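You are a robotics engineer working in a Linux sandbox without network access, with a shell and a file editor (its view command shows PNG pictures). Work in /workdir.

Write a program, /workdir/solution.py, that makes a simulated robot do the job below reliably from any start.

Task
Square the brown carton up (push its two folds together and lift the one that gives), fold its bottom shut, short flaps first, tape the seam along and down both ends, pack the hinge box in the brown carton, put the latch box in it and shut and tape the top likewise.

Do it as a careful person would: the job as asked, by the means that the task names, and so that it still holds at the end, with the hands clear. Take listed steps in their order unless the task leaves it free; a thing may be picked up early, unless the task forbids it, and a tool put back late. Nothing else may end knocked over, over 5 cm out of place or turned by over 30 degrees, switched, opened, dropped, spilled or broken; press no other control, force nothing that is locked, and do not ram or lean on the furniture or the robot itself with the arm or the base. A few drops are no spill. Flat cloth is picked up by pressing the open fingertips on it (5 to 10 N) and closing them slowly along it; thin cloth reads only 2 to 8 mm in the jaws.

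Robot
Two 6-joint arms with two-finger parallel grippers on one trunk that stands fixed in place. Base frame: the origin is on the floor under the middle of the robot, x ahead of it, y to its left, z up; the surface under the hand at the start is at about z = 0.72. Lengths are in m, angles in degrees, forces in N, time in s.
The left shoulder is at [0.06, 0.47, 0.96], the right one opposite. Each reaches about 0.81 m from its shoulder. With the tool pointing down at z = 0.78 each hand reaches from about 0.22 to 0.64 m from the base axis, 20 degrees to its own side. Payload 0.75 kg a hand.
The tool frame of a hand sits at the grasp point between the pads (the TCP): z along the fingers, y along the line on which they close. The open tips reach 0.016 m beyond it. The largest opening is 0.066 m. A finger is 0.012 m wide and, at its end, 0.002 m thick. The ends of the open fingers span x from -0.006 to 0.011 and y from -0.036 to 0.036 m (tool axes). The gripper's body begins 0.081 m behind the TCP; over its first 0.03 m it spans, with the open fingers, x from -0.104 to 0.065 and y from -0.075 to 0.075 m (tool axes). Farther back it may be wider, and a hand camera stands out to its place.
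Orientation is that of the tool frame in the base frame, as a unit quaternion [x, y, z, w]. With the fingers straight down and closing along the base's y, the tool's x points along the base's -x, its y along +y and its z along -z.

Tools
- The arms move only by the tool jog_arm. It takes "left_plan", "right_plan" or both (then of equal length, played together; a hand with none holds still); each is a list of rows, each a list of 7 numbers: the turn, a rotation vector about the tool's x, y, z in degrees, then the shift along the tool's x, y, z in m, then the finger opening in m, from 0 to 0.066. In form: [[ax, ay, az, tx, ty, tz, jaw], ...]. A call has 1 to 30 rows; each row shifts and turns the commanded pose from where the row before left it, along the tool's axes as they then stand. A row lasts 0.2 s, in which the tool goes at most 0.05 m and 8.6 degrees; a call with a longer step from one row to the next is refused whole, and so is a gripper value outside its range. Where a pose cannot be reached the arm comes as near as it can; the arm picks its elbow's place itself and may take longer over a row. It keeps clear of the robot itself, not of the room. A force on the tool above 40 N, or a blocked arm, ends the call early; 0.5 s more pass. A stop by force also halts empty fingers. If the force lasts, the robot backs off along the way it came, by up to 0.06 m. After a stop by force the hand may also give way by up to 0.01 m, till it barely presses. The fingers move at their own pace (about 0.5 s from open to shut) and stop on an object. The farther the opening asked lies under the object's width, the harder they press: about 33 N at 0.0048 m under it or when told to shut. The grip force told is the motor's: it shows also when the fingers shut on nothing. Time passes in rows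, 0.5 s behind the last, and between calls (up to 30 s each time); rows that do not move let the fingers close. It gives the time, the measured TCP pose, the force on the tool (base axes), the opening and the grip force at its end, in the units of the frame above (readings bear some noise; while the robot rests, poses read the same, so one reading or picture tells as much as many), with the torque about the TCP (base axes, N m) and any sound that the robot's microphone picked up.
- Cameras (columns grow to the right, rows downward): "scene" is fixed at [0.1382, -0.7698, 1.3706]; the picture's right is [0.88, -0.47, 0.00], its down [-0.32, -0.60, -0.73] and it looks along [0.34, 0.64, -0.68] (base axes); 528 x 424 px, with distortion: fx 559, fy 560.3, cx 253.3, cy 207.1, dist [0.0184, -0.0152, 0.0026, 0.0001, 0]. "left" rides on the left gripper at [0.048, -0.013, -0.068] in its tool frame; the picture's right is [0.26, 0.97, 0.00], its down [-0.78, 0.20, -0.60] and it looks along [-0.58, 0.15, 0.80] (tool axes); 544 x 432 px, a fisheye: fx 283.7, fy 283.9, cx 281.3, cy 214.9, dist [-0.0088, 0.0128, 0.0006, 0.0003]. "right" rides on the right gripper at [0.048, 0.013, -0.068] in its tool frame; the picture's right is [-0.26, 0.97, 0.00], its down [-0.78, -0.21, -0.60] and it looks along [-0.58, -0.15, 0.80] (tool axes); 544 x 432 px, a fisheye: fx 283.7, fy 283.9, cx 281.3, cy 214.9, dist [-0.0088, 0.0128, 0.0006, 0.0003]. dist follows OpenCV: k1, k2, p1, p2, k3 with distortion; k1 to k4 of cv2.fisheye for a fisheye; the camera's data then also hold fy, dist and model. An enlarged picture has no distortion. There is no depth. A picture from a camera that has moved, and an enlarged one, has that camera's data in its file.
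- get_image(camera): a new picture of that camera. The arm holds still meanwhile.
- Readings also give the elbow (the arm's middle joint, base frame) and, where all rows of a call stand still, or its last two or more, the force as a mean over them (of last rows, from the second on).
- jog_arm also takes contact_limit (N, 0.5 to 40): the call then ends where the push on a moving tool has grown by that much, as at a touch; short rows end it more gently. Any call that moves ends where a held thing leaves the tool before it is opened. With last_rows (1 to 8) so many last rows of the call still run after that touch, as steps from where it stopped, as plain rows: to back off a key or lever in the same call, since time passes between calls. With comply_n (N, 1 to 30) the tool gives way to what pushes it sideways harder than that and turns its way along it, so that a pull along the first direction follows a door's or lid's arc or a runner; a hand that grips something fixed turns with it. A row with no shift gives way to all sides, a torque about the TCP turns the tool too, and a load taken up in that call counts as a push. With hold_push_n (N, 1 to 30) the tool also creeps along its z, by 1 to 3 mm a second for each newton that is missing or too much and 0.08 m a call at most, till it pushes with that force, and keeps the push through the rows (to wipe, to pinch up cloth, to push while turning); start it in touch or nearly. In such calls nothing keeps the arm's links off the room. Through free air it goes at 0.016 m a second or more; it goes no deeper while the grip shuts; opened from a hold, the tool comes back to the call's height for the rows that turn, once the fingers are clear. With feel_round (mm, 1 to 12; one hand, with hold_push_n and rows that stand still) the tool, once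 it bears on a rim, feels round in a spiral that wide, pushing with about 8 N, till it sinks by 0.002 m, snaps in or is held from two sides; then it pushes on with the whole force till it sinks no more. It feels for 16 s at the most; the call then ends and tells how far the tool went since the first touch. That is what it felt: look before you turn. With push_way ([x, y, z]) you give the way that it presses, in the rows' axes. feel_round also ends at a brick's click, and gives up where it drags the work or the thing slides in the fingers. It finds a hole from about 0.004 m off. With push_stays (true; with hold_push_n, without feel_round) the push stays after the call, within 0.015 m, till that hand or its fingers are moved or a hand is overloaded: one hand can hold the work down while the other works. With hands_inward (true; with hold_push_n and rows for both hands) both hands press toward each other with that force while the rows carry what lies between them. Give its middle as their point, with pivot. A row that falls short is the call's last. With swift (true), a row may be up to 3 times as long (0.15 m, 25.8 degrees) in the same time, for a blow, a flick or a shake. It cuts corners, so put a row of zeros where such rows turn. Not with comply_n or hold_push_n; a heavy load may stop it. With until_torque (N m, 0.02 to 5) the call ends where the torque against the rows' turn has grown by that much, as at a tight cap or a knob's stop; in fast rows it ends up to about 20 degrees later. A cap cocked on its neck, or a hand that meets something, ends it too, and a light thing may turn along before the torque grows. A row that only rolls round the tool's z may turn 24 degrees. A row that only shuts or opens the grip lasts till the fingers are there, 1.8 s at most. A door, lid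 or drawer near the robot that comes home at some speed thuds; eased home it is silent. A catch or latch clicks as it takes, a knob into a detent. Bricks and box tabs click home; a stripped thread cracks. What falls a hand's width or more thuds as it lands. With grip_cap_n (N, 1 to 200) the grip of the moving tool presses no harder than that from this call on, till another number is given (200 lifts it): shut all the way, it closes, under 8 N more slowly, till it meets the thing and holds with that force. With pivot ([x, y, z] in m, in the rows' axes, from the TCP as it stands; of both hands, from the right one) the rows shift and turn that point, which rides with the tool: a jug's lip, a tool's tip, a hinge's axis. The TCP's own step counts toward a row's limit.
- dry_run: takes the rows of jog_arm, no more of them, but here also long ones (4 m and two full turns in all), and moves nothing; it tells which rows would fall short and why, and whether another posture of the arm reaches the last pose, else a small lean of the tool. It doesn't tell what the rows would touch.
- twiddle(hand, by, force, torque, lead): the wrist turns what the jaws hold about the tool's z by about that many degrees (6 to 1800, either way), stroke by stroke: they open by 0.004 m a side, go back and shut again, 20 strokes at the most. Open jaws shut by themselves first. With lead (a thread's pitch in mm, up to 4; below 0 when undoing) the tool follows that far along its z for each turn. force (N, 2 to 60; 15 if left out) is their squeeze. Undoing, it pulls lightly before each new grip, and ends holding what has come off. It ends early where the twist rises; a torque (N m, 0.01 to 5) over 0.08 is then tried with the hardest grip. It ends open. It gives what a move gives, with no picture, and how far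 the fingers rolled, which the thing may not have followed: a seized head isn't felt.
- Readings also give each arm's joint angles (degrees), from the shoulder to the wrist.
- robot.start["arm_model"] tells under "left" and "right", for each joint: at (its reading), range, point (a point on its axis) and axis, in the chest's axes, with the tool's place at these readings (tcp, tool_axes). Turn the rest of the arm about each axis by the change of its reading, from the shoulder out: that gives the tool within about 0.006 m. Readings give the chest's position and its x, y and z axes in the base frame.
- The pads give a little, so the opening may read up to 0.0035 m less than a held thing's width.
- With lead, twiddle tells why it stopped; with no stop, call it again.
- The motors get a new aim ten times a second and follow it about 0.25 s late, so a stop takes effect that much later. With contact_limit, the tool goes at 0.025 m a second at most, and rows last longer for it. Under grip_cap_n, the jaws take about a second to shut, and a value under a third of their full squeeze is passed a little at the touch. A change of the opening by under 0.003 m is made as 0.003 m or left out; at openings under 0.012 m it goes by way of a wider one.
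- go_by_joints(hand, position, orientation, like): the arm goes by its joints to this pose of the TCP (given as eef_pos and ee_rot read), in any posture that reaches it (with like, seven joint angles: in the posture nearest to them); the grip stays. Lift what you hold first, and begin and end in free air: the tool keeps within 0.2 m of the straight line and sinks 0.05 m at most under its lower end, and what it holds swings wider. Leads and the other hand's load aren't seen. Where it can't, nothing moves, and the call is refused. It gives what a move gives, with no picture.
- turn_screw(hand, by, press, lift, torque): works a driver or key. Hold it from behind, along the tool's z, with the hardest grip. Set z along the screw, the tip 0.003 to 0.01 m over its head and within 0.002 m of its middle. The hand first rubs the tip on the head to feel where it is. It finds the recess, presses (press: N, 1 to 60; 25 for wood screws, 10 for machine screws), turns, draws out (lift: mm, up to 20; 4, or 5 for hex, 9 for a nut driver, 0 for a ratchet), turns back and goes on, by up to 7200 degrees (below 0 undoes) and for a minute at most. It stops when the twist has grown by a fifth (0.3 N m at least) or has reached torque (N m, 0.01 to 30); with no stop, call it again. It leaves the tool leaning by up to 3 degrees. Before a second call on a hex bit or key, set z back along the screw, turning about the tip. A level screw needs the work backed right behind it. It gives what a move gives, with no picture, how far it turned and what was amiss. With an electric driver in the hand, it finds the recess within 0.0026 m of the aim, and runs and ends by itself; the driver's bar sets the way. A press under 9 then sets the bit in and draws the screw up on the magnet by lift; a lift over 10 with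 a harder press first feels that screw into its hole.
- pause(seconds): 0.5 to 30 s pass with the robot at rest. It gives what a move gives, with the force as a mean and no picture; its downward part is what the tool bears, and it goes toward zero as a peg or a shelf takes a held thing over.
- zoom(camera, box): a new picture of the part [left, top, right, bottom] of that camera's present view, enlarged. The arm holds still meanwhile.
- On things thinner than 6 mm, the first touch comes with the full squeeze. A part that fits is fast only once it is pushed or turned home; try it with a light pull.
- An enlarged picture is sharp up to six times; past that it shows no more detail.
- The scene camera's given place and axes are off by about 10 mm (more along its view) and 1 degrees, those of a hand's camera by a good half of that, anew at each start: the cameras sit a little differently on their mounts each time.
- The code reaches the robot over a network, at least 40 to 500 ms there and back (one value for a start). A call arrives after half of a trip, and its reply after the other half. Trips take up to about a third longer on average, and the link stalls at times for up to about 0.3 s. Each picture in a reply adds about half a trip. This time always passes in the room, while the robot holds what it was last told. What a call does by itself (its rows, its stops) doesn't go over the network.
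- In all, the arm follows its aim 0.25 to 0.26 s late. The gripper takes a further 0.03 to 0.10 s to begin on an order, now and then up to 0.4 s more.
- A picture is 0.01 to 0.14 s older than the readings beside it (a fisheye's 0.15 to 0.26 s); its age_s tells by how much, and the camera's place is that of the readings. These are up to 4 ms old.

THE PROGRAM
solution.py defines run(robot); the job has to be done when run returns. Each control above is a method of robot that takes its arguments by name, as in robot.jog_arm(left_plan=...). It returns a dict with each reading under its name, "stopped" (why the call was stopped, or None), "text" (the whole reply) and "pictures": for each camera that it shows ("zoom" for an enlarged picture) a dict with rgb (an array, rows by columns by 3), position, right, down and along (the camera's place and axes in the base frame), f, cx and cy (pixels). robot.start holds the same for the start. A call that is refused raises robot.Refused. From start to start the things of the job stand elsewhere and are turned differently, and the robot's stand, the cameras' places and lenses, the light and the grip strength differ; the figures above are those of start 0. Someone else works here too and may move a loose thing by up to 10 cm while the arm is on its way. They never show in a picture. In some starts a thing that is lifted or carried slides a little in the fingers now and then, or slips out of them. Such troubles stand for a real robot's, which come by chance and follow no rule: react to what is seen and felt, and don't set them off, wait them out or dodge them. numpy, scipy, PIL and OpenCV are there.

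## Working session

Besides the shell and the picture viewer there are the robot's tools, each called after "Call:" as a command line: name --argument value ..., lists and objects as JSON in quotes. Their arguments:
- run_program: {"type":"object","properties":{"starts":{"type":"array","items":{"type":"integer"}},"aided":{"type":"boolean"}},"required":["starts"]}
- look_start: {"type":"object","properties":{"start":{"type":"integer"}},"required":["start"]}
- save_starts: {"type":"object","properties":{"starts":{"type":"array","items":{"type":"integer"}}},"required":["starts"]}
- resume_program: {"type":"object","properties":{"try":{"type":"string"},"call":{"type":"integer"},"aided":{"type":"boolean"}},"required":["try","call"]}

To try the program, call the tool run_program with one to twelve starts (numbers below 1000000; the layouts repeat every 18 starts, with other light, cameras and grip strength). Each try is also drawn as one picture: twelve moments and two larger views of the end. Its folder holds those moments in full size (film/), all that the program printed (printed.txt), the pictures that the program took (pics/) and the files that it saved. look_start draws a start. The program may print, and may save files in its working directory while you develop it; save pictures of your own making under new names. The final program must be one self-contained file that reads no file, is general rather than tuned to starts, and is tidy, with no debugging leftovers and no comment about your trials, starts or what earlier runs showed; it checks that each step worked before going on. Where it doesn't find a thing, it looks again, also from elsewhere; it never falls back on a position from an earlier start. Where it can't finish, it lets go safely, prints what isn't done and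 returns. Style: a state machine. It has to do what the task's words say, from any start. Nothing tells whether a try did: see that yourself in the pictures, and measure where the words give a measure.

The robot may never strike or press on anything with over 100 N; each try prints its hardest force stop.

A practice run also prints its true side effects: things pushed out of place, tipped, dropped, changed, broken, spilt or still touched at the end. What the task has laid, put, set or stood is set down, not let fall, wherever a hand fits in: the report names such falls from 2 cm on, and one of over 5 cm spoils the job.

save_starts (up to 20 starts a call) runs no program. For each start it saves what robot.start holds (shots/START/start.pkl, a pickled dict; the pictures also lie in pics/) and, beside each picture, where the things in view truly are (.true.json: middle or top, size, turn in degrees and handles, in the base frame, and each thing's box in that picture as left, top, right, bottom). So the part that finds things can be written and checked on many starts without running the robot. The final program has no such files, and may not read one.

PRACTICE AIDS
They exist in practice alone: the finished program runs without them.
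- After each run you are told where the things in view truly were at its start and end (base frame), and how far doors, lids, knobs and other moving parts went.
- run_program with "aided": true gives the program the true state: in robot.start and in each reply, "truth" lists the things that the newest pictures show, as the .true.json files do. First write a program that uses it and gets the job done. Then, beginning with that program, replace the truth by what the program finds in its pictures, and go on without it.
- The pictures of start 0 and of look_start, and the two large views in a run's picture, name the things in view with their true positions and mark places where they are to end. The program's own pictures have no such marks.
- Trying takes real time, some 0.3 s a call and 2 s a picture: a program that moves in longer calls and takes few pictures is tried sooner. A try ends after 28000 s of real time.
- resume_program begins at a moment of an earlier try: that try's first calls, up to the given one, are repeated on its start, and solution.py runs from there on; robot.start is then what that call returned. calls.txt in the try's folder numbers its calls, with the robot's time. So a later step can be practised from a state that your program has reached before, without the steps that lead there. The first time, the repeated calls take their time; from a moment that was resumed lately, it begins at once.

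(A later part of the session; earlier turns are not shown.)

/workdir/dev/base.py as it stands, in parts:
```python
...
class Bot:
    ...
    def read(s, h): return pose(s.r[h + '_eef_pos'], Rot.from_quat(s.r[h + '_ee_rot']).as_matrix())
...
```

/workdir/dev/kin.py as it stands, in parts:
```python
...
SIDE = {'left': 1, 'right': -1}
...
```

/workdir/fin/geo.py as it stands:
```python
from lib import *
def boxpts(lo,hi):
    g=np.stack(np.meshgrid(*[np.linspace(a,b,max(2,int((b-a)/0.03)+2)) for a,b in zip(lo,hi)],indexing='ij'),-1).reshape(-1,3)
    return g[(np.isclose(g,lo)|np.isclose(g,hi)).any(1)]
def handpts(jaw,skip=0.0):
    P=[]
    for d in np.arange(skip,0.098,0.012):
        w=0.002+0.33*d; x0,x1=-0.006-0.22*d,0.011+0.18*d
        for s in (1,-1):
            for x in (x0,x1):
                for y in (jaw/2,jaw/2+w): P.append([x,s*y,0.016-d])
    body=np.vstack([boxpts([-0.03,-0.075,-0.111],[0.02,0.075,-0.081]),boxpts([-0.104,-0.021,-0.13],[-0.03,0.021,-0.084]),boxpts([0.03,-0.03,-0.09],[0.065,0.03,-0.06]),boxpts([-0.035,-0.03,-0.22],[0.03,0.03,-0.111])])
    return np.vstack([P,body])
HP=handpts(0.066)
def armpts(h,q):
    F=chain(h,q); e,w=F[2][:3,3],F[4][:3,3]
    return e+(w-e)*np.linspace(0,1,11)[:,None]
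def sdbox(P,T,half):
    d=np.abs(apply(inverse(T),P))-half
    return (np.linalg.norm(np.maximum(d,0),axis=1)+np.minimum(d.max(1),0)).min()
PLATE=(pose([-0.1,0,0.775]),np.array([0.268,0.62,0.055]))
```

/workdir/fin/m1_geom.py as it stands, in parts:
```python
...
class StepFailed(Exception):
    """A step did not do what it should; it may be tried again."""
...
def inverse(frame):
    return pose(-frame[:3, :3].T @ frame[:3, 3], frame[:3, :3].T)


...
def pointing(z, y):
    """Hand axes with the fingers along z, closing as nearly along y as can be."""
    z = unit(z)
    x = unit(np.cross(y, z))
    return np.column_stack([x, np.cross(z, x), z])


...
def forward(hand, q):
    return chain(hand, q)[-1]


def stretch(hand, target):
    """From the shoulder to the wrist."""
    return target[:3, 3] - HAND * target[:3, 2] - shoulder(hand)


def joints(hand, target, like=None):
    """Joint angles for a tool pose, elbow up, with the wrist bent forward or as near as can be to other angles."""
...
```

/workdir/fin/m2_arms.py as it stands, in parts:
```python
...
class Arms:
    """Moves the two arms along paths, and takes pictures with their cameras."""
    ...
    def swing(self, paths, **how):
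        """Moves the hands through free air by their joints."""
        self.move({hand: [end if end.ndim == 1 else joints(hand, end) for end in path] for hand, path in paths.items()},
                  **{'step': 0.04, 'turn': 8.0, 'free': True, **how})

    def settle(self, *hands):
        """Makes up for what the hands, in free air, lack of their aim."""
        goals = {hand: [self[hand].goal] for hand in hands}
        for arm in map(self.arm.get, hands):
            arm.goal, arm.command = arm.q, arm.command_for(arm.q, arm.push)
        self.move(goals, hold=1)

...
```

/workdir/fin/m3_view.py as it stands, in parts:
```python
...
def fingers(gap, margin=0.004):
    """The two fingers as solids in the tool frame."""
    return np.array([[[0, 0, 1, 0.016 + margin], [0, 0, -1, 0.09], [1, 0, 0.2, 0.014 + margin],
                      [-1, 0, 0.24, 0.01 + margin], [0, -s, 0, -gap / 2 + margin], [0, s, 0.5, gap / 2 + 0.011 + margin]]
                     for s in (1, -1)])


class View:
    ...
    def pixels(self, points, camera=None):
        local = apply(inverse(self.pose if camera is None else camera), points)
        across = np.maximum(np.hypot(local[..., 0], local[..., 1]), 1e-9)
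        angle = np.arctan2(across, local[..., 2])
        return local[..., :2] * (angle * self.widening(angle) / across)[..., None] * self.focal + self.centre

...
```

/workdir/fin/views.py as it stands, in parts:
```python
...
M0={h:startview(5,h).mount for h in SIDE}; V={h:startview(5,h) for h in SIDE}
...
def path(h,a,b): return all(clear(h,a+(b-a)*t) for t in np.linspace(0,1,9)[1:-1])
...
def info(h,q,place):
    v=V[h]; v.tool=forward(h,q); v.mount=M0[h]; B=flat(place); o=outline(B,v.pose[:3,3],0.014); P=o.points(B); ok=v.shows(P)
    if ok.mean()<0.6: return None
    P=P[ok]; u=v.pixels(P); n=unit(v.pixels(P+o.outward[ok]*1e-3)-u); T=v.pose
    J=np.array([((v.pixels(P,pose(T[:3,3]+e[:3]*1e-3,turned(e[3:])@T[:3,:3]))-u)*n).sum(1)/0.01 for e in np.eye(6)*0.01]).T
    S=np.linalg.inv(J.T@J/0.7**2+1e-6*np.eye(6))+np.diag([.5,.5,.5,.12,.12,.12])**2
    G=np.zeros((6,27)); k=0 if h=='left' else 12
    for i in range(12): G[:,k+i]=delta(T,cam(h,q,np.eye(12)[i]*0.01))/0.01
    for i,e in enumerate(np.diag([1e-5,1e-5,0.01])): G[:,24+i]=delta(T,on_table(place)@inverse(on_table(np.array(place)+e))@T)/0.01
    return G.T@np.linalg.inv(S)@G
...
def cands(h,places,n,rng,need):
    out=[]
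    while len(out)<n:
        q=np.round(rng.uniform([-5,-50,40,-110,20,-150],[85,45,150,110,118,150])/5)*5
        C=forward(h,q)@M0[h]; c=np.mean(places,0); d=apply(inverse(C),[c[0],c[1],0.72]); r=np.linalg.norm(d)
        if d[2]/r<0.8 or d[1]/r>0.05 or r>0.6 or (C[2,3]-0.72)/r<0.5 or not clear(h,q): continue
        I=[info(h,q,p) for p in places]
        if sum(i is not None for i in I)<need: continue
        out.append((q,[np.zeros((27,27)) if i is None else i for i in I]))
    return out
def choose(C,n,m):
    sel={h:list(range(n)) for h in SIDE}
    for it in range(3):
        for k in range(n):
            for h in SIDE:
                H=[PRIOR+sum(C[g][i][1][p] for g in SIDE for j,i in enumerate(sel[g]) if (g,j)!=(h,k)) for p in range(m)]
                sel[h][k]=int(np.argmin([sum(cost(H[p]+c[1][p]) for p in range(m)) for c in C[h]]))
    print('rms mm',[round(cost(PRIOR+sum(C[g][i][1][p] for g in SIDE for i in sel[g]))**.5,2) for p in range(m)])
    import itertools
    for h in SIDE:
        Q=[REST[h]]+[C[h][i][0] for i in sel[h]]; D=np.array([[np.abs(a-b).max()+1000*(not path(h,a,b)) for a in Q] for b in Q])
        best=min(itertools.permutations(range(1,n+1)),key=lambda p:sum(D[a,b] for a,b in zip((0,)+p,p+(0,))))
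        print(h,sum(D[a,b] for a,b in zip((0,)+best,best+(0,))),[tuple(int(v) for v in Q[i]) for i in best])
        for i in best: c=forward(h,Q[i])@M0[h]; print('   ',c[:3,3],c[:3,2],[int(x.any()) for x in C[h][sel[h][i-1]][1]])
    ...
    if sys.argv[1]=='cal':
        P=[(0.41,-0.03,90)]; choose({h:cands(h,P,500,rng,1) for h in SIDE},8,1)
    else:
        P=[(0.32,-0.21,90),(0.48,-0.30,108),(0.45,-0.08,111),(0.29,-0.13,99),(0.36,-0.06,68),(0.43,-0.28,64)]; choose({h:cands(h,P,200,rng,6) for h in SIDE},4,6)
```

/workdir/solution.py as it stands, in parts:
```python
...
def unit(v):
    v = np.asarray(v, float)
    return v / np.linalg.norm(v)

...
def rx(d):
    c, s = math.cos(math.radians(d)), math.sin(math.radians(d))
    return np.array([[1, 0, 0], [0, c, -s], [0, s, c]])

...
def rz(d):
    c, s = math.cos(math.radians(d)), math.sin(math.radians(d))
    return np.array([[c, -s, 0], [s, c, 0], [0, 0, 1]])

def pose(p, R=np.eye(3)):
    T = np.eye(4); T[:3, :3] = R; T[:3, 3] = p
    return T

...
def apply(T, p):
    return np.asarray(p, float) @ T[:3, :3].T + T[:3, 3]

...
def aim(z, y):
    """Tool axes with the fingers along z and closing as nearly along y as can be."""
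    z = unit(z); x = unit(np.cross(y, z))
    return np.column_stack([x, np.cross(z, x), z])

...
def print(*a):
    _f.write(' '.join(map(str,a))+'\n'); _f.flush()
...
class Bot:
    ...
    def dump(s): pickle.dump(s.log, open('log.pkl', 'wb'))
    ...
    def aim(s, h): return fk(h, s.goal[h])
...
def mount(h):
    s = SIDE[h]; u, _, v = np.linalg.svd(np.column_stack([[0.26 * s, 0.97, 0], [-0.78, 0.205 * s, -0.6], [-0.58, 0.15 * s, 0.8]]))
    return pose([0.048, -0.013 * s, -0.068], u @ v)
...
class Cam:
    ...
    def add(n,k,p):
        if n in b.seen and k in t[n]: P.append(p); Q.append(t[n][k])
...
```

```bash
cd /workdir/fin && python3 - <<'E'
s=open('views.py').read()
s=s.replace("if ok.mean()<0.6: return None","if ok.mean()<0.7: return None").replace("(C[2,3]-0.72)/r<0.5","(C[2,3]-0.72)/r<0.58")
s=s.replace("for c in C[h]]))","+1e3*(i in sel[h][:k]+sel[h][k+1:]) for i,c in enumerate(C[h])]))")
s=s.replace("for h in SIDE},8,1)","for h in SIDE},7,1)").replace("for h in SIDE},4,6)","for h in SIDE},5,6)").replace("500,rng","1200,rng").replace("200,rng,6","500,rng,6")
open('views.py','w').write(s)
E
export OMP_NUM_THREADS=1 OPENBLAS_NUM_THREADS=1; (timeout 550 python3 views.py cal > /tmp/cal.txt 2>&1 &) ; time timeout 550 python3 views.py sur; sleep 5; cat /tmp/cal.txt
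```

```text
{'left': array([ 13.0292,  -7.8066, 111.2349,   0.    ,  76.5717,  13.0292]), 'right': array([ 13.0292,  -7.8066, 111.2349,   0.    ,  76.5717,  13.0292])}
rms mm [np.float64(1.22), np.float64(1.19), np.float64(1.23), np.float64(1.21), np.float64(1.24), np.float64(1.34)]
left 616.2348894134497 [(25, 45, 50, 40, 105, -30), (30, -25, 150, 95, 45, -25), (15, 35, 85, 75, 90, 90), (75, 10, 95, -15, 30, 145), (75, 15, 120, -100, 35, -5)]
    [0.454  0.2155 1.0149] [-0.0352 -0.7711 -0.6358] [1, 1, 1, 1, 1, 1]
    [0.1888 0.2475 1.0539] [ 0.6845 -0.56   -0.4668] [1, 1, 1, 1, 1, 1]
    [0.5055 0.2059 1.0254] [-0.659  -0.4716 -0.5859] [1, 1, 1, 1, 1, 1]
    [ 0.1869 -0.0411  1.104 ] [ 0.4635 -0.076  -0.8828] [1, 1, 1, 1, 1, 1]
    [0.2783 0.1018 0.9737] [ 0.1627 -0.7552 -0.635 ] [1, 1, 1, 1, 1, 1]
right 441.9708051920563 [(80, 40, 70, -40, 110, -15), (80, 35, 55, -20, 105, 95), (15, 20, 80, 20, 70, 150), (15, -30, 145, 65, 40, 50), (0, 25, 85, 35, 100, -15)]
    [ 0.1994 -0.0816  1.0023] [ 0.6085 -0.0877 -0.7887] [1, 1, 1, 1, 1, 1]
    [0.1493 0.0246 1.0311] [ 0.6935 -0.5322 -0.4856] [1, 1, 1, 1, 1, 1]
    [ 0.555  -0.2862  1.0575] [-0.4603  0.0613 -0.8857] [1, 1, 1, 1, 1, 1]
    [ 0.2753 -0.2978  1.0831] [ 0.4088  0.1734 -0.896 ] [1, 1, 1, 1, 1, 1]
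    [ 0.4219 -0.4002  1.0339] [ 0.1728  0.5135 -0.8405] [1, 1, 1, 1, 1, 1]
{'left': array([ 13.0292,  -7.8066, 111.2349,   0.    ,  76.5717,  13.0292]), 'right': array([ 13.0292,  -7.8066, 111.2349,   0.    ,  76.5717,  13.0292])}
rms mm [np.float64(0.79)]
left 668.0291948079437 [(45, 40, 60, 0, 85, -40), (0, 15, 110, 65, 95, -65), (40, 40, 45, -5, 100, -140), (70, 10, 125, -85, 30, -10), (80, 40, 65, -30, 60, 70), (45, -20, 140, 100, 20, 85), (-5, 25, 100, 70, 85, 50)]
    [0.4124 0.147  0.9718] [ 0.1514 -0.5101 -0.8467] [1]
    [0.3547 0.3696 1.0145] [ 0.2906 -0.9485 -0.1264] [1]
    [0.5183 0.1541 1.0477] [-0.5843 -0.0605 -0.8092] [1]
    [0.2904 0.1532 0.9598] [ 0.1525 -0.7362 -0.6593] [1]
    [ 0.1714 -0.0753  0.9362] [ 0.8981 -0.2069 -0.3881] [1]
    [0.2886 0.2024 1.0963] [-0.0712 -0.5886 -0.8053] [1]
    [0.4883 0.3663 1.0374] [-0.1308 -0.5596 -0.8184] [1]
right 653.0291948079437 [(10, -15, 145, 70, 65, -90), (-5, -40, 135, 40, 60, -95), (35, 40, 50, -5, 105, -125), (70, 0, 140, -105, 40, -90), (75, 10, 115, -35, 50, 55), (60, 45, 45, 10, 90, 120), (20, 40, 80, 65, 95, 70)]
    [ 0.228  -0.337   0.9766] [ 0.4188  0.9058 -0.0643] [1]
    [ 0.2632 -0.448   1.0754] [ 0.5512  0.8197 -0.1559] [1]
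    [ 0.5195 -0.218   1.023 ] [-0.6176  0.1737 -0.767 ] [1]
    [ 0.26   -0.1523  1.0034] [ 0.5388 -0.08   -0.8386] [1]
    [ 0.1764 -0.1408  0.9344] [ 0.843   0.3018 -0.4453] [1]
    [0.3047 0.0686 1.005 ] [ 0.0301 -0.5045 -0.8629] [1]
    [ 0.4619 -0.1747  0.9992] [-0.5894  0.2921 -0.7532] [1]
real	6m3.027s
user	6m2.773s
sys	0m0.142s
```

```bash
cd /workdir/fin && cat > m6_views.py <<'E'
# ---------------------------------------------------------------- where the hands go to look

REST = np.array([13.0, -8, 111, 0, 77, 13])
# Joint angles that differ widely and all show the middle of the table, so that each joint's offset shows by itself.
WIDE_TOUR = {'left': [(25, 45, 50, 40, 105, -30), (30, -25, 150, 95, 45, -25), (15, 35, 85, 75, 90, 90),
                      (75, 10, 95, -15, 30, 145), (75, 15, 120, -100, 35, -5)],
             'right': [(80, 40, 70, -40, 110, -15), (80, 35, 55, -20, 105, 95), (15, 20, 80, 20, 70, 150),
                       (15, -30, 145, 65, 40, 50), (0, 25, 85, 35, 100, -15)]}
CLOSE_TOUR = {'left': [(45, 40, 60, 0, 85, -40), (0, 15, 110, 65, 95, -65), (40, 40, 45, -5, 100, -140),
                       (70, 10, 125, -85, 30, -10), (80, 40, 65, -30, 60, 70), (45, -20, 140, 100, 20, 85),
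                       (-5, 25, 100, 70, 85, 50)],
              'right': [(10, -15, 145, 70, 65, -90), (-5, -40, 135, 40, 60, -95), (35, 40, 50, -5, 105, -125),
                        (70, 0, 140, -105, 40, -90), (75, 10, 115, -35, 50, 55), (60, 45, 45, 10, 90, 120),
                        (20, 40, 80, 65, 95, 70)]}
HAND_CORNERS = np.array([(x, y, z) for xs, ys, z in (((-0.006, 0.011), (-0.036, 0.036), 0.016),
                                                     ((-0.03, 0.02), (-0.075, 0.075), -0.081),
                                                     ((-0.104, 0.065), (-0.03, 0.03), -0.075),
                                                     ((-0.104, 0.035), (-0.03, 0.03), -0.13),
                                                     ((-0.04, 0.04), (-0.04, 0.04), -0.22)) for x in xs for y in ys])
STAND_FRONT, STAND_TOP = 0.168, 0.83  # the plate that carries the arms
FAR_SIDE = 0.57  # beyond this, other things stand on the table


def easy_joints(hand, target, longest=0.57):
    """Joint angles for a pose that is well within the arm's range and clear of its stand, or None."""
    if np.linalg.norm(stretch(hand, target)) > longest:
        return None
    q, corners = joints(hand, target), apply(target, HAND_CORNERS)
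    in_range = ((q > LIMITS[:, 0] + 12) & (q < LIMITS[:, 1] - 12)).all() and q[4] > 18
    clear = ((corners[:, 0] > STAND_FRONT + 0.012) | (corners[:, 2] > STAND_TOP + 0.025)).all()
    return q if in_range and clear else None


def viewpoint(hand, mount, target, way, distance):
    """Joint angles at which the camera sees the target along that way, in the part of the picture above the fingers."""
    eye = np.asarray(target) - unit(way) * distance
    tools = [pose(eye, pointing(way, [0.6, 0.8, 0.01]) @ rz(roll) @ rx(-19)) @ inverse(mount) for roll in range(0, 360, 10)]
    choices = [q for q in (easy_joints(hand, tool) for tool in tools) if q is not None]
    if not choices:
        raise StepFailed(f'the {hand} camera cannot be brought to a viewpoint')
    return min(choices, key=lambda q: np.linalg.norm(q - REST))


E
cat > dev0.py <<'E'
import pickle,time
np.set_printoptions(precision=4, suppress=True, linewidth=170)
_f=open('log.txt','a')
def log(*a): _f.write(' '.join(map(str,a))+'\n'); _f.flush()
class D: n=0; truth={}; seen=set(); views=[]; last=None; tag=''
_call=Arms.call
def call(self,control,**kw):
    r=_call(self,control,**kw); D.n+=1; D.last=r; D.seen=set()
    for t in r.get('truth') or []: D.truth[t['name']]=t; D.seen.add(t['name'])
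    for l in r['text'].split('\n'):
        if l.startswith(('heard','right hand','left hand')) and 'rip' not in l: log('      ~',D.n,l[:140])
    return r
Arms.call=call
_pic=Arms.picture
def picture(self,hand):
    v=_pic(self,hand); pickle.dump((dict(vars(v)),D.tag,{k:D.truth[k] for k in D.seen}),open('view_%03d.pkl'%D.n,'wb')); return v
Arms.picture=picture
def miss(a,h): return (a[h].pose[:3,3]-a[h].aim[:3,3])*1000
E
cat > x1.py <<'E'
def run(robot):
    a=Arms(robot); t0=time.time()
    a.swing({h:[REST] for h in SIDE})
    for h in SIDE:
        D.tag='wide'
        for q in WIDE_TOUR[h]: a.swing({h:[np.array(q,float)]},hold=2); a.picture(h)
        a.swing({h:[REST]})
    log('wide',time.time()-t0,D.last.get('clock'))
    D.tag='thing'
    for h,tg in (('left',(0.42,0.17,0.73)),('right',(0.43,-0.52,0.75))):
        for way in ((0.15,0,-1),(0.3,-0.5*SIDE[h],-1)):
            q=viewpoint(h,a.mount[h],tg,way,0.36); a.swing({h:[q]},hold=2); m=miss(a,h); a.settle(h); m2=miss(a,h); a.settle(h); log(h,q.round(),m.round(1),m2.round(1),miss(a,h).round(1)); a.picture(h)
        a.swing({h:[REST]})
    D.tag='close'
    for h in SIDE:
        for q in CLOSE_TOUR[h][::2]: a.swing({h:[np.array(q,float)]},hold=2); m=miss(a,h); a.picture(h); a.settle(h); log(h,m.round(1),miss(a,h).round(1))
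        a.swing({h:[REST]})
    log('end',time.time()-t0,D.last.get('clock'))
E
cat > mk.sh <<'E'
#!/bin/bash
cd /workdir/fin; cat m[0-9]_*.py "$@" > ../solution.py; python3 -m py_compile ../solution.py
E
chmod +x mk.sh; ./mk.sh dev0.py x1.py; python3 - <<'E'
from views import *
for h,tg in (('left',(0.42,0.17,0.73)),('right',(0.43,-0.52,0.75))):
    for way in ((0.15,0,-1),(0.3,-0.5*SIDE[h],-1)):
        q=viewpoint(h,M0[h],tg,way,0.36); v=V[h]; v.tool=forward(h,q); print(q,v.pixels(tg),clear(h,q))
R=np.array([13.0, -8, 111, 0, 77, 13])
for h in SIDE:
    Q=[R]+[np.array(q,float) for q in CLOSE_TOUR[h][::2]]+[R]; print([path(h,a,b) for a,b in zip(Q,Q[1:])])
E
```

```text
[35.6429 19.1272 74.0367 10.1014 89.0695 43.3297] [281.3002 120.8314] True
[ 13.5178  -1.5631 112.9833  30.9347  67.3437  -7.4767] [281.3004 120.8316] True
[-17.4618   3.4958  92.337   11.0616  91.6775  12.9675] [281.2999 120.8316] True
[-50.7218  17.2369  92.8728  34.6404  98.7959   5.1484] [281.2996 120.8318] True
[True, True, True, False, True]
[True, True, True, False, True]
```

```bash
cd /workdir/fin && sed -i 's/CLOSE_TOUR\[h\]\[::2\]/CLOSE_TOUR[h]/' x1.py && ./mk.sh dev0.py x1.py
```

```text
(no output)
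```

Call:
run_program --starts '[0,3,8,10,11,12,13,17]' --aided true

```text
start 0: the program ran to its end; ended at 165 s after 86 calls; force stops 0; side effects: none; picture: runs/059_start0/film.png
truly, at the start (base frame, m): brown carton middle [0.32, -0.135, 0.722], turned -90.0 degrees; hinge box middle [0.394, 0.201, 0.734], turned -170.0 degrees; brown carton inside top [0.28, -0.135, 0.798], turned -90.0 degrees; latch box middle [0.444, 0.1, 0.737], turned 175.0 degrees; brown carton left wall middle [0.32, -0.1, 0.728], turned to 2.0 degrees (shut 90.0, open 0.0); brown carton left top flap middle [0.4, -0.1, 0.728], turned to 0.0 degrees (shut 90.0, open 0.0); brown carton left bottom flap middle [0.24, -0.1, 0.728], turned to 0.0 degrees (shut 90.0, open 0.0); brown carton front top flap middle [0.404, -0.135, 0.722], turned to 0.0 degrees (shut 90.0, open 0.0); brown carton front bottom flap middle [0.236, -0.135, 0.722], turned to 0.0 degrees (shut 90.0, open 0.0); brown carton back wall middle [0.32, -0.285, 0.731], turned to 178.0 degrees (shut 90.0, open 0.0); brown carton back top flap middle [0.404, -0.285, 0.731], turned to 0.0 degrees (shut 90.0, open 0.0); brown carton back bottom flap middle [0.236, -0.285, 0.731], turned to 0.0 degrees (shut 90.0, open 0.0); brown carton right wall middle [0.32, -0.32, 0.724], turned to 2.0 degrees (shut 90.0, open 0.0); brown carton right top flap middle [0.4, -0.32, 0.724], turned to -0.0 degrees (shut 90.0, open 0.0); brown carton right bottom flap middle [0.24, -0.32, 0.724], turned to -0.0 degrees (shut 90.0, open 0.0); leaflet middle [0.699, -0.21, 0.853], turned -90.0 degrees
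truly, at the end (base frame, m): brown carton middle [0.32, -0.135, 0.722], turned -90.0 degrees; hinge box middle [0.394, 0.201, 0.734], turned -170.0 degrees; brown carton inside top [0.28, -0.135, 0.798], turned -90.0 degrees; latch box middle [0.444, 0.1, 0.737], turned 175.0 degrees; brown carton right top flap middle [0.4, -0.32, 0.724], turned to -0.0 degrees (shut 90.0, open 0.0); brown carton right wall middle [0.32, -0.32, 0.724], turned to 2.0 degrees (shut 90.0, open 0.0); red tape gun middle [0.354, -0.556, 0.749], turned 10.0 degrees; brown carton back wall middle [0.32, -0.285, 0.731], turned to 178.0 degrees (shut 90.0, open 0.0); brown carton back top flap middle [0.404, -0.285, 0.731], turned to 0.0 degrees (shut 90.0, open 0.0); brown carton right bottom flap middle [0.24, -0.32, 0.724], turned to -0.0 degrees (shut 90.0, open 0.0); brown carton back bottom flap middle [0.236, -0.285, 0.731], turned to 0.0 degrees (shut 90.0, open 0.0); brown carton front top flap middle [0.404, -0.135, 0.722], turned to 0.0 degrees (shut 90.0, open 0.0); brown carton front bottom flap middle [0.236, -0.135, 0.722], turned to 0.0 degrees (shut 90.0, open 0.0); brown carton left top flap middle [0.4, -0.1, 0.728], turned to 0.0 degrees (shut 90.0, open 0.0); brown carton left wall middle [0.32, -0.1, 0.728], turned to 2.0 degrees (shut 90.0, open 0.0); brown carton left bottom flap middle [0.24, -0.1, 0.728], turned to 0.0 degrees (shut 90.0, open 0.0)
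truly, parts that move: brown carton left wall turns from 90 (shut) to 0 (open) degrees: 2 at the start, 2 to 2 on the way, 2 at the end; brown carton left top flap turns from 90 (shut) to 0 (open) degrees: 0 at the start, 0 to 0 on the way, 0 at the end; brown carton left bottom flap turns from 90 (shut) to 0 (open) degrees: 0 at the start, 0 to 0 on the way, 0 at the end; brown carton front top flap turns from 90 (shut) to 0 (open) degrees: 0 at the start, 0 to 0 on the way, 0 at the end; brown carton front bottom flap turns from 90 (shut) to 0 (open) degrees: 0 at the start, 0 to 0 on the way, 0 at the end; brown carton back wall turns from 90 (shut) to 0 (open) degrees: 178 at the start, 178 to 178 on the way, 178 at the end; brown carton back top flap turns from 90 (shut) to 0 (open) degrees: 0 at the start, 0 to 0 on the way, 0 at the end; brown carton back bottom flap turns from 90 (shut) to 0 (open) degrees: 0 at the start, 0 to 0 on the way, 0 at the end

start 3: the program ran to its end; ended at 158 s after 86 calls; force stops 0; side effects: none; picture: runs/059_start3/film.png
truly, at the start (base frame, m): brown carton middle [0.406, -0.204, 0.722], turned -82.0 degrees; hinge box middle [0.35, 0.049, 0.734], turned 33.0 degrees; brown carton inside top [0.367, -0.21, 0.798], turned -82.0 degrees; latch box middle [0.494, 0.136, 0.737], turned -133.0 degrees; brown carton back bottom flap middle [0.345, -0.365, 0.731], turned to 0.0 degrees (shut 90.0, open 0.0); brown carton back wall middle [0.428, -0.353, 0.731], turned to 178.0 degrees (shut 90.0, open 0.0); brown carton back top flap middle [0.511, -0.34, 0.731], turned to 0.0 degrees (shut 90.0, open 0.0); brown carton front bottom flap middle [0.323, -0.217, 0.722], turned to 0.0 degrees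 (shut 90.0, open 0.0); brown carton left bottom flap middle [0.322, -0.181, 0.728], turned to 0.0 degrees (shut 90.0, open 0.0); brown carton left wall middle [0.401, -0.17, 0.728], turned to 2.0 degrees (shut 90.0, open 0.0); brown carton front top flap middle [0.489, -0.192, 0.722], turned to 0.0 degrees (shut 90.0, open 0.0); brown carton left top flap middle [0.48, -0.158, 0.728], turned to 0.0 degrees (shut 90.0, open 0.0); red tape gun middle [0.422, -0.61, 0.749], turned -9.0 degrees; leaflet middle [0.702, -0.236, 0.853], turned -101.0 degrees
truly, at the end (base frame, m): brown carton middle [0.406, -0.204, 0.722], turned -82.0 degrees; hinge box middle [0.35, 0.049, 0.734], turned 33.0 degrees; brown carton inside top [0.367, -0.21, 0.798], turned -82.0 degrees; latch box middle [0.494, 0.136, 0.737], turned -133.0 degrees; brown carton back bottom flap middle [0.345, -0.365, 0.731], turned to 0.0 degrees (shut 90.0, open 0.0); brown carton back wall middle [0.428, -0.353, 0.731], turned to 178.0 degrees (shut 90.0, open 0.0); brown carton back top flap middle [0.511, -0.34, 0.731], turned to 0.0 degrees (shut 90.0, open 0.0); brown carton front bottom flap middle [0.323, -0.217, 0.722], turned to 0.0 degrees (shut 90.0, open 0.0); red tape gun middle [0.422, -0.61, 0.749], turned -9.0 degrees; brown carton left bottom flap middle [0.322, -0.181, 0.728], turned to 0.0 degrees (shut 90.0, open 0.0); brown carton left wall middle [0.401, -0.17, 0.728], turned to 2.0 degrees (shut 90.0, open 0.0); brown carton front top flap middle [0.489, -0.192, 0.722], turned to 0.0 degrees (shut 90.0, open 0.0); brown carton left top flap middle [0.48, -0.158, 0.728], turned to 0.0 degrees (shut 90.0, open 0.0); leaflet middle [0.702, -0.236, 0.853], turned -101.0 degrees
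truly, parts that move: brown carton back bottom flap turns from 90 (shut) to 0 (open) degrees: 0 at the start, 0 to 0 on the way, 0 at the end; brown carton back wall turns from 90 (shut) to 0 (open) degrees: 178 at the start, 178 to 178 on the way, 178 at the end; brown carton back top flap turns from 90 (shut) to 0 (open) degrees: 0 at the start, 0 to 0 on the way, 0 at the end; brown carton front bottom flap turns from 90 (shut) to 0 (open) degrees: 0 at the start, 0 to 0 on the way, 0 at the end; brown carton left bottom flap turns from 90 (shut) to 0 (open) degrees: 0 at the start, 0 to 0 on the way, 0 at the end; brown carton left wall turns from 90 (shut) to 0 (open) degrees: 2 at the start, 2 to 2 on the way, 2 at the end; brown carton front top flap turns from 90 (shut) to 0 (open) degrees: 0 at the start, 0 to 0 on the way, 0 at the end; brown carton left top flap turns from 90 (shut) to 0 (open) degrees: 0 at the start, 0 to 0 on the way, 0 at the end

start 8: the program ran to its end; ended at 191 s after 86 calls; force stops 0; side effects: none; picture: runs/059_start8/film.png
truly, at the start (base frame, m): brown carton middle [0.419, -0.008, 0.722], turned -69.0 degrees; hinge box middle [0.316, 0.32, 0.734], turned 80.0 degrees; brown carton inside top [0.382, -0.022, 0.798], turned -69.0 degrees; latch box middle [0.416, 0.204, 0.737], turned -90.0 degrees; brown carton left bottom flap middle [0.332, -0.004, 0.728], turned to 0.0 degrees (shut 90.0, open 0.0); brown carton front bottom flap middle [0.341, -0.038, 0.722], turned to 0.0 degrees (shut 90.0, open 0.0); brown carton back bottom flap middle [0.396, -0.178, 0.731], turned to 0.0 degrees (shut 90.0, open 0.0); brown carton left wall middle [0.406, 0.025, 0.728], turned to 2.0 degrees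 (shut 90.0, open 0.0); brown carton left top flap middle [0.481, 0.054, 0.728], turned to 0.0 degrees (shut 90.0, open 0.0); brown carton back wall middle [0.474, -0.147, 0.731], turned to 178.0 degrees (shut 90.0, open 0.0); brown carton front top flap middle [0.497, 0.023, 0.722], turned to 0.0 degrees (shut 90.0, open 0.0); brown carton back top flap middle [0.552, -0.117, 0.731], turned to 0.0 degrees (shut 90.0, open 0.0)
truly, at the end (base frame, m): brown carton middle [0.419, -0.008, 0.722], turned -69.0 degrees; hinge box middle [0.316, 0.32, 0.734], turned 80.0 degrees; brown carton inside top [0.382, -0.022, 0.798], turned -69.0 degrees; latch box middle [0.416, 0.204, 0.737], turned -90.0 degrees; red tape gun middle [0.367, -0.462, 0.749], turned 24.0 degrees; brown carton back bottom flap middle [0.396, -0.178, 0.731], turned to 0.0 degrees (shut 90.0, open 0.0); brown carton back wall middle [0.474, -0.147, 0.731], turned to 178.0 degrees (shut 90.0, open 0.0); brown carton back top flap middle [0.552, -0.117, 0.731], turned to 0.0 degrees (shut 90.0, open 0.0)
truly, parts that move: brown carton left bottom flap turns from 90 (shut) to 0 (open) degrees: 0 at the start, 0 to 0 on the way, 0 at the end; brown carton front bottom flap turns from 90 (shut) to 0 (open) degrees: 0 at the start, 0 to 0 on the way, 0 at the end; brown carton back bottom flap turns from 90 (shut) to 0 (open) degrees: 0 at the start, 0 to 0 on the way, 0 at the end; brown carton left wall turns from 90 (shut) to 0 (open) degrees: 2 at the start, 2 to 2 on the way, 2 at the end; brown carton left top flap turns from 90 (shut) to 0 (open) degrees: 0 at the start, 0 to 0 on the way, 0 at the end; brown carton back wall turns from 90 (shut) to 0 (open) degrees: 178 at the start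, 178 to 178 on the way, 178 at the end; brown carton front top flap turns from 90 (shut) to 0 (open) degrees: 0 at the start, 0 to 0 on the way, 0 at the end; brown carton back top flap turns from 90 (shut) to 0 (open) degrees: 0 at the start, 0 to 0 on the way, 0 at the end

start 10: the program ran to its end; ended at 199 s after 86 calls; force stops 0; side effects: none; picture: runs/059_start10/film.png
truly, at the start (base frame, m): brown carton middle [0.312, -0.051, 0.722], turned -81.0 degrees; hinge box middle [0.292, 0.144, 0.734], turned 69.0 degrees; brown carton inside top [0.273, -0.058, 0.798], turned -81.0 degrees; latch box middle [0.577, 0.053, 0.737], turned -109.0 degrees; brown carton back top flap middle [0.418, -0.187, 0.731], turned to 0.0 degrees (shut 90.0, open 0.0); brown carton back wall middle [0.335, -0.2, 0.731], turned to 178.0 degrees (shut 90.0, open 0.0); brown carton right top flap middle [0.42, -0.222, 0.724], turned to -0.0 degrees (shut 90.0, open 0.0); brown carton right wall middle [0.341, -0.234, 0.724], turned to 2.0 degrees (shut 90.0, open 0.0); brown carton left top flap middle [0.386, -0.004, 0.728], turned to 0.0 degrees (shut 90.0, open 0.0); brown carton back bottom flap middle [0.252, -0.212, 0.731], turned to 0.0 degrees (shut 90.0, open 0.0); brown carton right bottom flap middle [0.262, -0.247, 0.724], turned to -0.0 degrees (shut 90.0, open 0.0); brown carton front top flap middle [0.395, -0.038, 0.722], turned to 0.0 degrees (shut 90.0, open 0.0); brown carton left wall middle [0.307, -0.017, 0.728], turned to 2.0 degrees (shut 90.0, open 0.0); brown carton front bottom flap middle [0.229, -0.064, 0.722], turned to 0.0 degrees (shut 90.0, open 0.0); brown carton left bottom flap middle [0.228, -0.029, 0.728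], turned to 0.0 degrees (shut 90.0, open 0.0); leaflet middle [0.716, -0.256, 0.853], turned -89.0 degrees
truly, at the end (base frame, m): brown carton middle [0.312, -0.051, 0.722], turned -81.0 degrees; hinge box middle [0.292, 0.144, 0.734], turned 69.0 degrees; brown carton inside top [0.273, -0.058, 0.798], turned -81.0 degrees; latch box middle [0.577, 0.053, 0.737], turned -109.0 degrees; brown carton right wall middle [0.341, -0.234, 0.724], turned to 2.0 degrees (shut 90.0, open 0.0); red tape gun middle [0.42, -0.593, 0.749], turned 1.0 degrees; brown carton right bottom flap middle [0.262, -0.247, 0.724], turned to -0.0 degrees (shut 90.0, open 0.0); brown carton right top flap middle [0.42, -0.222, 0.724], turned to -0.0 degrees (shut 90.0, open 0.0); brown carton back wall middle [0.335, -0.2, 0.731], turned to 178.0 degrees (shut 90.0, open 0.0); brown carton back bottom flap middle [0.252, -0.212, 0.731], turned to 0.0 degrees (shut 90.0, open 0.0); brown carton back top flap middle [0.418, -0.187, 0.731], turned to 0.0 degrees (shut 90.0, open 0.0); leaflet middle [0.716, -0.256, 0.853], turned -89.0 degrees
truly, parts that move: brown carton back top flap turns from 90 (shut) to 0 (open) degrees: 0 at the start, 0 to 0 on the way, 0 at the end; brown carton back wall turns from 90 (shut) to 0 (open) degrees: 178 at the start, 178 to 178 on the way, 178 at the end; brown carton right top flap turns from 90 (shut) to 0 (open) degrees: -0 at the start, -0 to -0 on the way, -0 at the end; brown carton right wall turns from 90 (shut) to 0 (open) degrees: 2 at the start, 2 to 2 on the way, 2 at the end; brown carton left top flap turns from 90 (shut) to 0 (open) degrees: 0 at the start, 0 to 0 on the way, 0 at the end; brown carton back bottom flap turns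 from 90 (shut) to 0 (open) degrees: 0 at the start, 0 to 0 on the way, 0 at the end; brown carton right bottom flap turns from 90 (shut) to 0 (open) degrees: -0 at the start, -0 to -0 on the way, -0 at the end; brown carton front top flap turns from 90 (shut) to 0 (open) degrees: 0 at the start, 0 to 0 on the way, 0 at the end

start 11: the program ran to its end; ended at 157 s after 86 calls; force stops 0; side effects: none; picture: runs/059_start11/film.png
truly, at the start (base frame, m): brown carton middle [0.274, -0.051, 0.722], turned -81.0 degrees; hinge box middle [0.229, 0.2, 0.734], turned 72.0 degrees; brown carton inside top [0.235, -0.057, 0.798], turned -81.0 degrees; latch box middle [0.402, 0.185, 0.737], turned -114.0 degrees; brown carton back wall middle [0.298, -0.199, 0.731], turned to 178.0 degrees (shut 90.0, open 0.0); brown carton back top flap middle [0.38, -0.186, 0.731], turned to 0.0 degrees (shut 90.0, open 0.0); brown carton front top flap middle [0.357, -0.038, 0.722], turned to 0.0 degrees (shut 90.0, open 0.0); brown carton left wall middle [0.269, -0.016, 0.728], turned to 2.0 degrees (shut 90.0, open 0.0); brown carton left top flap middle [0.348, -0.004, 0.728], turned to 0.0 degrees (shut 90.0, open 0.0); brown carton back bottom flap middle [0.215, -0.212, 0.731], turned to 0.0 degrees (shut 90.0, open 0.0); brown carton front bottom flap middle [0.192, -0.064, 0.722], turned to 0.0 degrees (shut 90.0, open 0.0); brown carton left bottom flap middle [0.19, -0.029, 0.728], turned to 0.0 degrees (shut 90.0, open 0.0); leaflet middle [0.694, -0.255, 0.853], turned -97.0 degrees; red tape gun middle [0.377, -0.516, 0.749], turned 36.0 degrees
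truly, at the end (base frame, m): brown carton middle [0.274, -0.051, 0.722], turned -81.0 degrees; hinge box middle [0.229, 0.2, 0.734], turned 72.0 degrees; brown carton inside top [0.235, -0.057, 0.798], turned -81.0 degrees; latch box middle [0.402, 0.185, 0.737], turned -114.0 degrees; red tape gun middle [0.377, -0.516, 0.749], turned 36.0 degrees; brown carton right wall middle [0.303, -0.234, 0.724], turned to 2.0 degrees (shut 90.0, open 0.0); brown carton right top flap middle [0.382, -0.221, 0.724], turned to -0.0 degrees (shut 90.0, open 0.0); brown carton back wall middle [0.298, -0.199, 0.731], turned to 178.0 degrees (shut 90.0, open 0.0); brown carton back top flap middle [0.38, -0.186, 0.731], turned to 0.0 degrees (shut 90.0, open 0.0); brown carton right bottom flap middle [0.224, -0.246, 0.724], turned to -0.0 degrees (shut 90.0, open 0.0); brown carton back bottom flap middle [0.215, -0.212, 0.731], turned to 0.0 degrees (shut 90.0, open 0.0); leaflet middle [0.694, -0.255, 0.853], turned -97.0 degrees
truly, parts that move: brown carton back wall turns from 90 (shut) to 0 (open) degrees: 178 at the start, 178 to 178 on the way, 178 at the end; brown carton back top flap turns from 90 (shut) to 0 (open) degrees: 0 at the start, 0 to 0 on the way, 0 at the end; brown carton front top flap turns from 90 (shut) to 0 (open) degrees: 0 at the start, 0 to 0 on the way, 0 at the end; brown carton left wall turns from 90 (shut) to 0 (open) degrees: 2 at the start, 2 to 2 on the way, 2 at the end; brown carton left top flap turns from 90 (shut) to 0 (open) degrees: 0 at the start, 0 to 0 on the way, 0 at the end; brown carton back bottom flap turns from 90 (shut) to 0 (open) degrees: 0 at the start, 0 to 0 on the way, 0 at the end; brown carton front bottom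 flap turns from 90 (shut) to 0 (open) degrees: 0 at the start, 0 to 0 on the way, 0 at the end; brown carton left bottom flap turns from 90 (shut) to 0 (open) degrees: 0 at the start, 0 to 0 on the way, 0 at the end

start 12: the program ran to its end; ended at 181 s after 86 calls; force stops 0; side effects: none; picture: runs/059_start12/film.png
truly, at the start (base frame, m): brown carton middle [0.458, -0.233, 0.722], turned -72.0 degrees; hinge box middle [0.377, 0.107, 0.734], turned -113.0 degrees; brown carton inside top [0.42, -0.245, 0.798], turned -72.0 degrees; latch box middle [0.337, -0.033, 0.737], turned -12.0 degrees; brown carton back bottom flap middle [0.424, -0.401, 0.731], turned to 0.0 degrees (shut 90.0, open 0.0); brown carton front bottom flap middle [0.378, -0.259, 0.722], turned to 0.0 degrees (shut 90.0, open 0.0); brown carton left bottom flap middle [0.371, -0.224, 0.728], turned to 0.0 degrees (shut 90.0, open 0.0); brown carton right bottom flap middle [0.438, -0.434, 0.724], turned to -0.0 degrees (shut 90.0, open 0.0); brown carton back wall middle [0.504, -0.376, 0.731], turned to 178.0 degrees (shut 90.0, open 0.0); brown carton left wall middle [0.447, -0.2, 0.728], turned to 2.0 degrees (shut 90.0, open 0.0); brown carton right wall middle [0.515, -0.409, 0.724], turned to 2.0 degrees (shut 90.0, open 0.0); brown carton left top flap middle [0.523, -0.175, 0.728], turned to 0.0 degrees (shut 90.0, open 0.0); brown carton back top flap middle [0.584, -0.35, 0.731], turned to 0.0 degrees (shut 90.0, open 0.0); brown carton front top flap middle [0.538, -0.207, 0.722], turned to 0.0 degrees (shut 90.0, open 0.0); brown carton right top flap middle [0.591, -0.385, 0.724], turned to -0.0 degrees (shut 90.0, open 0.0); red tape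 gun middle [0.453, -0.624, 0.749], turned 22.0 degrees
truly, at the end (base frame, m): brown carton middle [0.458, -0.233, 0.722], turned -72.0 degrees; hinge box middle [0.377, 0.107, 0.734], turned -113.0 degrees; brown carton inside top [0.42, -0.245, 0.798], turned -72.0 degrees; latch box middle [0.337, -0.033, 0.737], turned -12.0 degrees; brown carton back bottom flap middle [0.424, -0.401, 0.731], turned to 0.0 degrees (shut 90.0, open 0.0); brown carton right bottom flap middle [0.438, -0.434, 0.724], turned to -0.0 degrees (shut 90.0, open 0.0); brown carton back wall middle [0.504, -0.376, 0.731], turned to 178.0 degrees (shut 90.0, open 0.0); brown carton front bottom flap middle [0.378, -0.259, 0.722], turned to 0.0 degrees (shut 90.0, open 0.0); brown carton right wall middle [0.515, -0.409, 0.724], turned to 2.0 degrees (shut 90.0, open 0.0); brown carton left bottom flap middle [0.371, -0.224, 0.728], turned to 0.0 degrees (shut 90.0, open 0.0); red tape gun middle [0.453, -0.624, 0.749], turned 22.0 degrees; brown carton left wall middle [0.447, -0.2, 0.728], turned to 2.0 degrees (shut 90.0, open 0.0); brown carton back top flap middle [0.584, -0.35, 0.731], turned to 0.0 degrees (shut 90.0, open 0.0); brown carton right top flap middle [0.591, -0.385, 0.724], turned to -0.0 degrees (shut 90.0, open 0.0); brown carton front top flap middle [0.538, -0.207, 0.722], turned to 0.0 degrees (shut 90.0, open 0.0); brown carton left top flap middle [0.523, -0.175, 0.728], turned to 0.0 degrees (shut 90.0, open 0.0)
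truly, parts that move: brown carton back bottom flap turns from 90 (shut) to 0 (open) degrees: 0 at the start, 0 to 0 on the way, 0 at the end; brown carton front bottom flap turns from 90 (shut) to 0 (open) degrees: 0 at the start, 0 to 0 on the way, 0 at the end; brown carton left bottom flap turns from 90 (shut) to 0 (open) degrees: 0 at the start, 0 to 0 on the way, 0 at the end; brown carton right bottom flap turns from 90 (shut) to 0 (open) degrees: -0 at the start, -0 to -0 on the way, -0 at the end; brown carton back wall turns from 90 (shut) to 0 (open) degrees: 178 at the start, 178 to 178 on the way, 178 at the end; brown carton left wall turns from 90 (shut) to 0 (open) degrees: 2 at the start, 2 to 2 on the way, 2 at the end; brown carton right wall turns from 90 (shut) to 0 (open) degrees: 2 at the start, 2 to 2 on the way, 2 at the end; brown carton left top flap turns from 90 (shut) to 0 (open) degrees: 0 at the start, 0 to 0 on the way, 0 at the end

start 13: the program ran to its end; ended at 151 s after 86 calls; force stops 0; side effects: none; picture: runs/059_start13/film.png
truly, at the start (base frame, m): brown carton middle [0.465, -0.213, 0.722], turned -116.0 degrees; hinge box middle [0.296, 0.113, 0.734], turned -67.0 degrees; brown carton inside top [0.43, -0.196, 0.798], turned -116.0 degrees; latch box middle [0.436, 0.08, 0.737], turned -69.0 degrees; brown carton back wall middle [0.4, -0.348, 0.731], turned to 178.0 degrees (shut 90.0, open 0.0); brown carton back bottom flap middle [0.324, -0.311, 0.731], turned to 0.0 degrees (shut 90.0, open 0.0); brown carton back top flap middle [0.475, -0.384, 0.731], turned to 0.0 degrees (shut 90.0, open 0.0); brown carton front bottom flap middle [0.39, -0.176, 0.722], turned to 0.0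 degrees (shut 90.0, open 0.0); brown carton left wall middle [0.481, -0.181, 0.728], turned to 2.0 degrees (shut 90.0, open 0.0); brown carton left bottom flap middle [0.409, -0.146, 0.728], turned to 0.0 degrees (shut 90.0, open 0.0); brown carton front top flap middle [0.541, -0.249, 0.722], turned to 0.0 degrees (shut 90.0, open 0.0); brown carton left top flap middle [0.552, -0.216, 0.728], turned to 0.0 degrees (shut 90.0, open 0.0); leaflet middle [0.737, -0.224, 0.853], turned -99.0 degrees; red tape gun middle [0.368, -0.624, 0.749], turned -2.0 degrees
truly, at the end (base frame, m): brown carton middle [0.465, -0.213, 0.722], turned -116.0 degrees; hinge box middle [0.296, 0.113, 0.734], turned -67.0 degrees; brown carton inside top [0.43, -0.196, 0.798], turned -116.0 degrees; latch box middle [0.436, 0.08, 0.737], turned -69.0 degrees; brown carton back wall middle [0.4, -0.348, 0.731], turned to 178.0 degrees (shut 90.0, open 0.0); brown carton back bottom flap middle [0.324, -0.311, 0.731], turned to 0.0 degrees (shut 90.0, open 0.0); brown carton back top flap middle [0.475, -0.384, 0.731], turned to 0.0 degrees (shut 90.0, open 0.0); red tape gun middle [0.368, -0.624, 0.749], turned -2.0 degrees; brown carton front bottom flap middle [0.39, -0.176, 0.722], turned to 0.0 degrees (shut 90.0, open 0.0); brown carton front top flap middle [0.541, -0.249, 0.722], turned to 0.0 degrees (shut 90.0, open 0.0); brown carton left wall middle [0.481, -0.181, 0.728], turned to 2.0 degrees (shut 90.0, open 0.0); brown carton left bottom flap middle [0.409, -0.146, 0.728], turned to 0.0 degrees (shut 90.0, open 0.0); brown carton left top flap middle [0.552, -0.216, 0.728], turned to 0.0 degrees (shut 90.0, open 0.0)
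truly, parts that move: brown carton back wall turns from 90 (shut) to 0 (open) degrees: 178 at the start, 178 to 178 on the way, 178 at the end; brown carton back bottom flap turns from 90 (shut) to 0 (open) degrees: 0 at the start, 0 to 0 on the way, 0 at the end; brown carton back top flap turns from 90 (shut) to 0 (open) degrees: 0 at the start, 0 to 0 on the way, 0 at the end; brown carton front bottom flap turns from 90 (shut) to 0 (open) degrees: 0 at the start, 0 to 0 on the way, 0 at the end; brown carton left wall turns from 90 (shut) to 0 (open) degrees: 2 at the start, 2 to 2 on the way, 2 at the end; brown carton left bottom flap turns from 90 (shut) to 0 (open) degrees: 0 at the start, 0 to 0 on the way, 0 at the end; brown carton front top flap turns from 90 (shut) to 0 (open) degrees: 0 at the start, 0 to 0 on the way, 0 at the end; brown carton left top flap turns from 90 (shut) to 0 (open) degrees: 0 at the start, 0 to 0 on the way, 0 at the end

start 17: the program ran to its end; ended at 155 s after 86 calls; force stops 0; side effects: none; picture: runs/059_start17/film.png
truly, at the start (base frame, m): brown carton middle [0.391, 0.005, 0.722], turned -112.0 degrees; hinge box middle [0.452, 0.212, 0.734], turned 82.0 degrees; brown carton inside top [0.354, 0.02, 0.798], turned -112.0 degrees; latch box middle [0.561, 0.331, 0.737], turned -9.0 degrees; brown carton back wall middle [0.335, -0.134, 0.731], turned to 178.0 degrees (shut 90.0, open 0.0); brown carton left wall middle [0.404, 0.038, 0.728], turned to 2.0 degrees (shut 90.0, open 0.0); brown carton front bottom flap middle [0.313, 0.036, 0.722], turned to 0.0 degrees (shut 90.0, open 0.0); brown carton back bottom flap middle [0.257, -0.103, 0.731], turned to 0.0 degrees (shut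 90.0, open 0.0); brown carton left bottom flap middle [0.33, 0.068, 0.728], turned to 0.0 degrees (shut 90.0, open 0.0); brown carton front top flap middle [0.468, -0.026, 0.722], turned to 0.0 degrees (shut 90.0, open 0.0); brown carton back top flap middle [0.412, -0.165, 0.731], turned to 0.0 degrees (shut 90.0, open 0.0); brown carton right wall middle [0.321, -0.167, 0.724], turned to 2.0 degrees (shut 90.0, open 0.0); brown carton left top flap middle [0.478, 0.008, 0.728], turned to 0.0 degrees (shut 90.0, open 0.0); brown carton right bottom flap middle [0.247, -0.137, 0.724], turned to -0.0 degrees (shut 90.0, open 0.0); brown carton right top flap middle [0.396, -0.196, 0.724], turned to -0.0 degrees (shut 90.0, open 0.0); leaflet middle [0.713, -0.085, 0.853], turned -83.0 degrees
truly, at the end (base frame, m): brown carton middle [0.391, 0.005, 0.722], turned -112.0 degrees; hinge box middle [0.452, 0.212, 0.734], turned 82.0 degrees; brown carton inside top [0.354, 0.02, 0.798], turned -112.0 degrees; latch box middle [0.561, 0.331, 0.737], turned -9.0 degrees; red tape gun middle [0.42, -0.432, 0.749], turned -3.0 degrees; brown carton right top flap middle [0.396, -0.196, 0.724], turned to -0.0 degrees (shut 90.0, open 0.0); brown carton back top flap middle [0.412, -0.165, 0.731], turned to 0.0 degrees (shut 90.0, open 0.0); brown carton right wall middle [0.321, -0.167, 0.724], turned to 2.0 degrees (shut 90.0, open 0.0); brown carton back wall middle [0.335, -0.134, 0.731], turned to 178.0 degrees (shut 90.0, open 0.0); brown carton right bottom flap middle [0.247, -0.137, 0.724], turned to -0.0 degrees (shut 90.0, open 0.0); brown carton back bottom flap middle [0.257, -0.103, 0.731], turned to 0.0 degrees (shut 90.0, open 0.0); brown carton left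 bottom flap middle [0.33, 0.068, 0.728], turned to 0.0 degrees (shut 90.0, open 0.0)
truly, parts that move: brown carton back wall turns from 90 (shut) to 0 (open) degrees: 178 at the start, 178 to 178 on the way, 178 at the end; brown carton left wall turns from 90 (shut) to 0 (open) degrees: 2 at the start, 2 to 2 on the way, 2 at the end; brown carton front bottom flap turns from 90 (shut) to 0 (open) degrees: 0 at the start, 0 to 0 on the way, 0 at the end; brown carton back bottom flap turns from 90 (shut) to 0 (open) degrees: 0 at the start, 0 to 0 on the way, 0 at the end; brown carton left bottom flap turns from 90 (shut) to 0 (open) degrees: 0 at the start, 0 to 0 on the way, 0 at the end; brown carton front top flap turns from 90 (shut) to 0 (open) degrees: 0 at the start, 0 to 0 on the way, 0 at the end; brown carton back top flap turns from 90 (shut) to 0 (open) degrees: 0 at the start, 0 to 0 on the way, 0 at the end; brown carton right wall turns from 90 (shut) to 0 (open) degrees: 2 at the start, 2 to 2 on the way, 2 at the end
```

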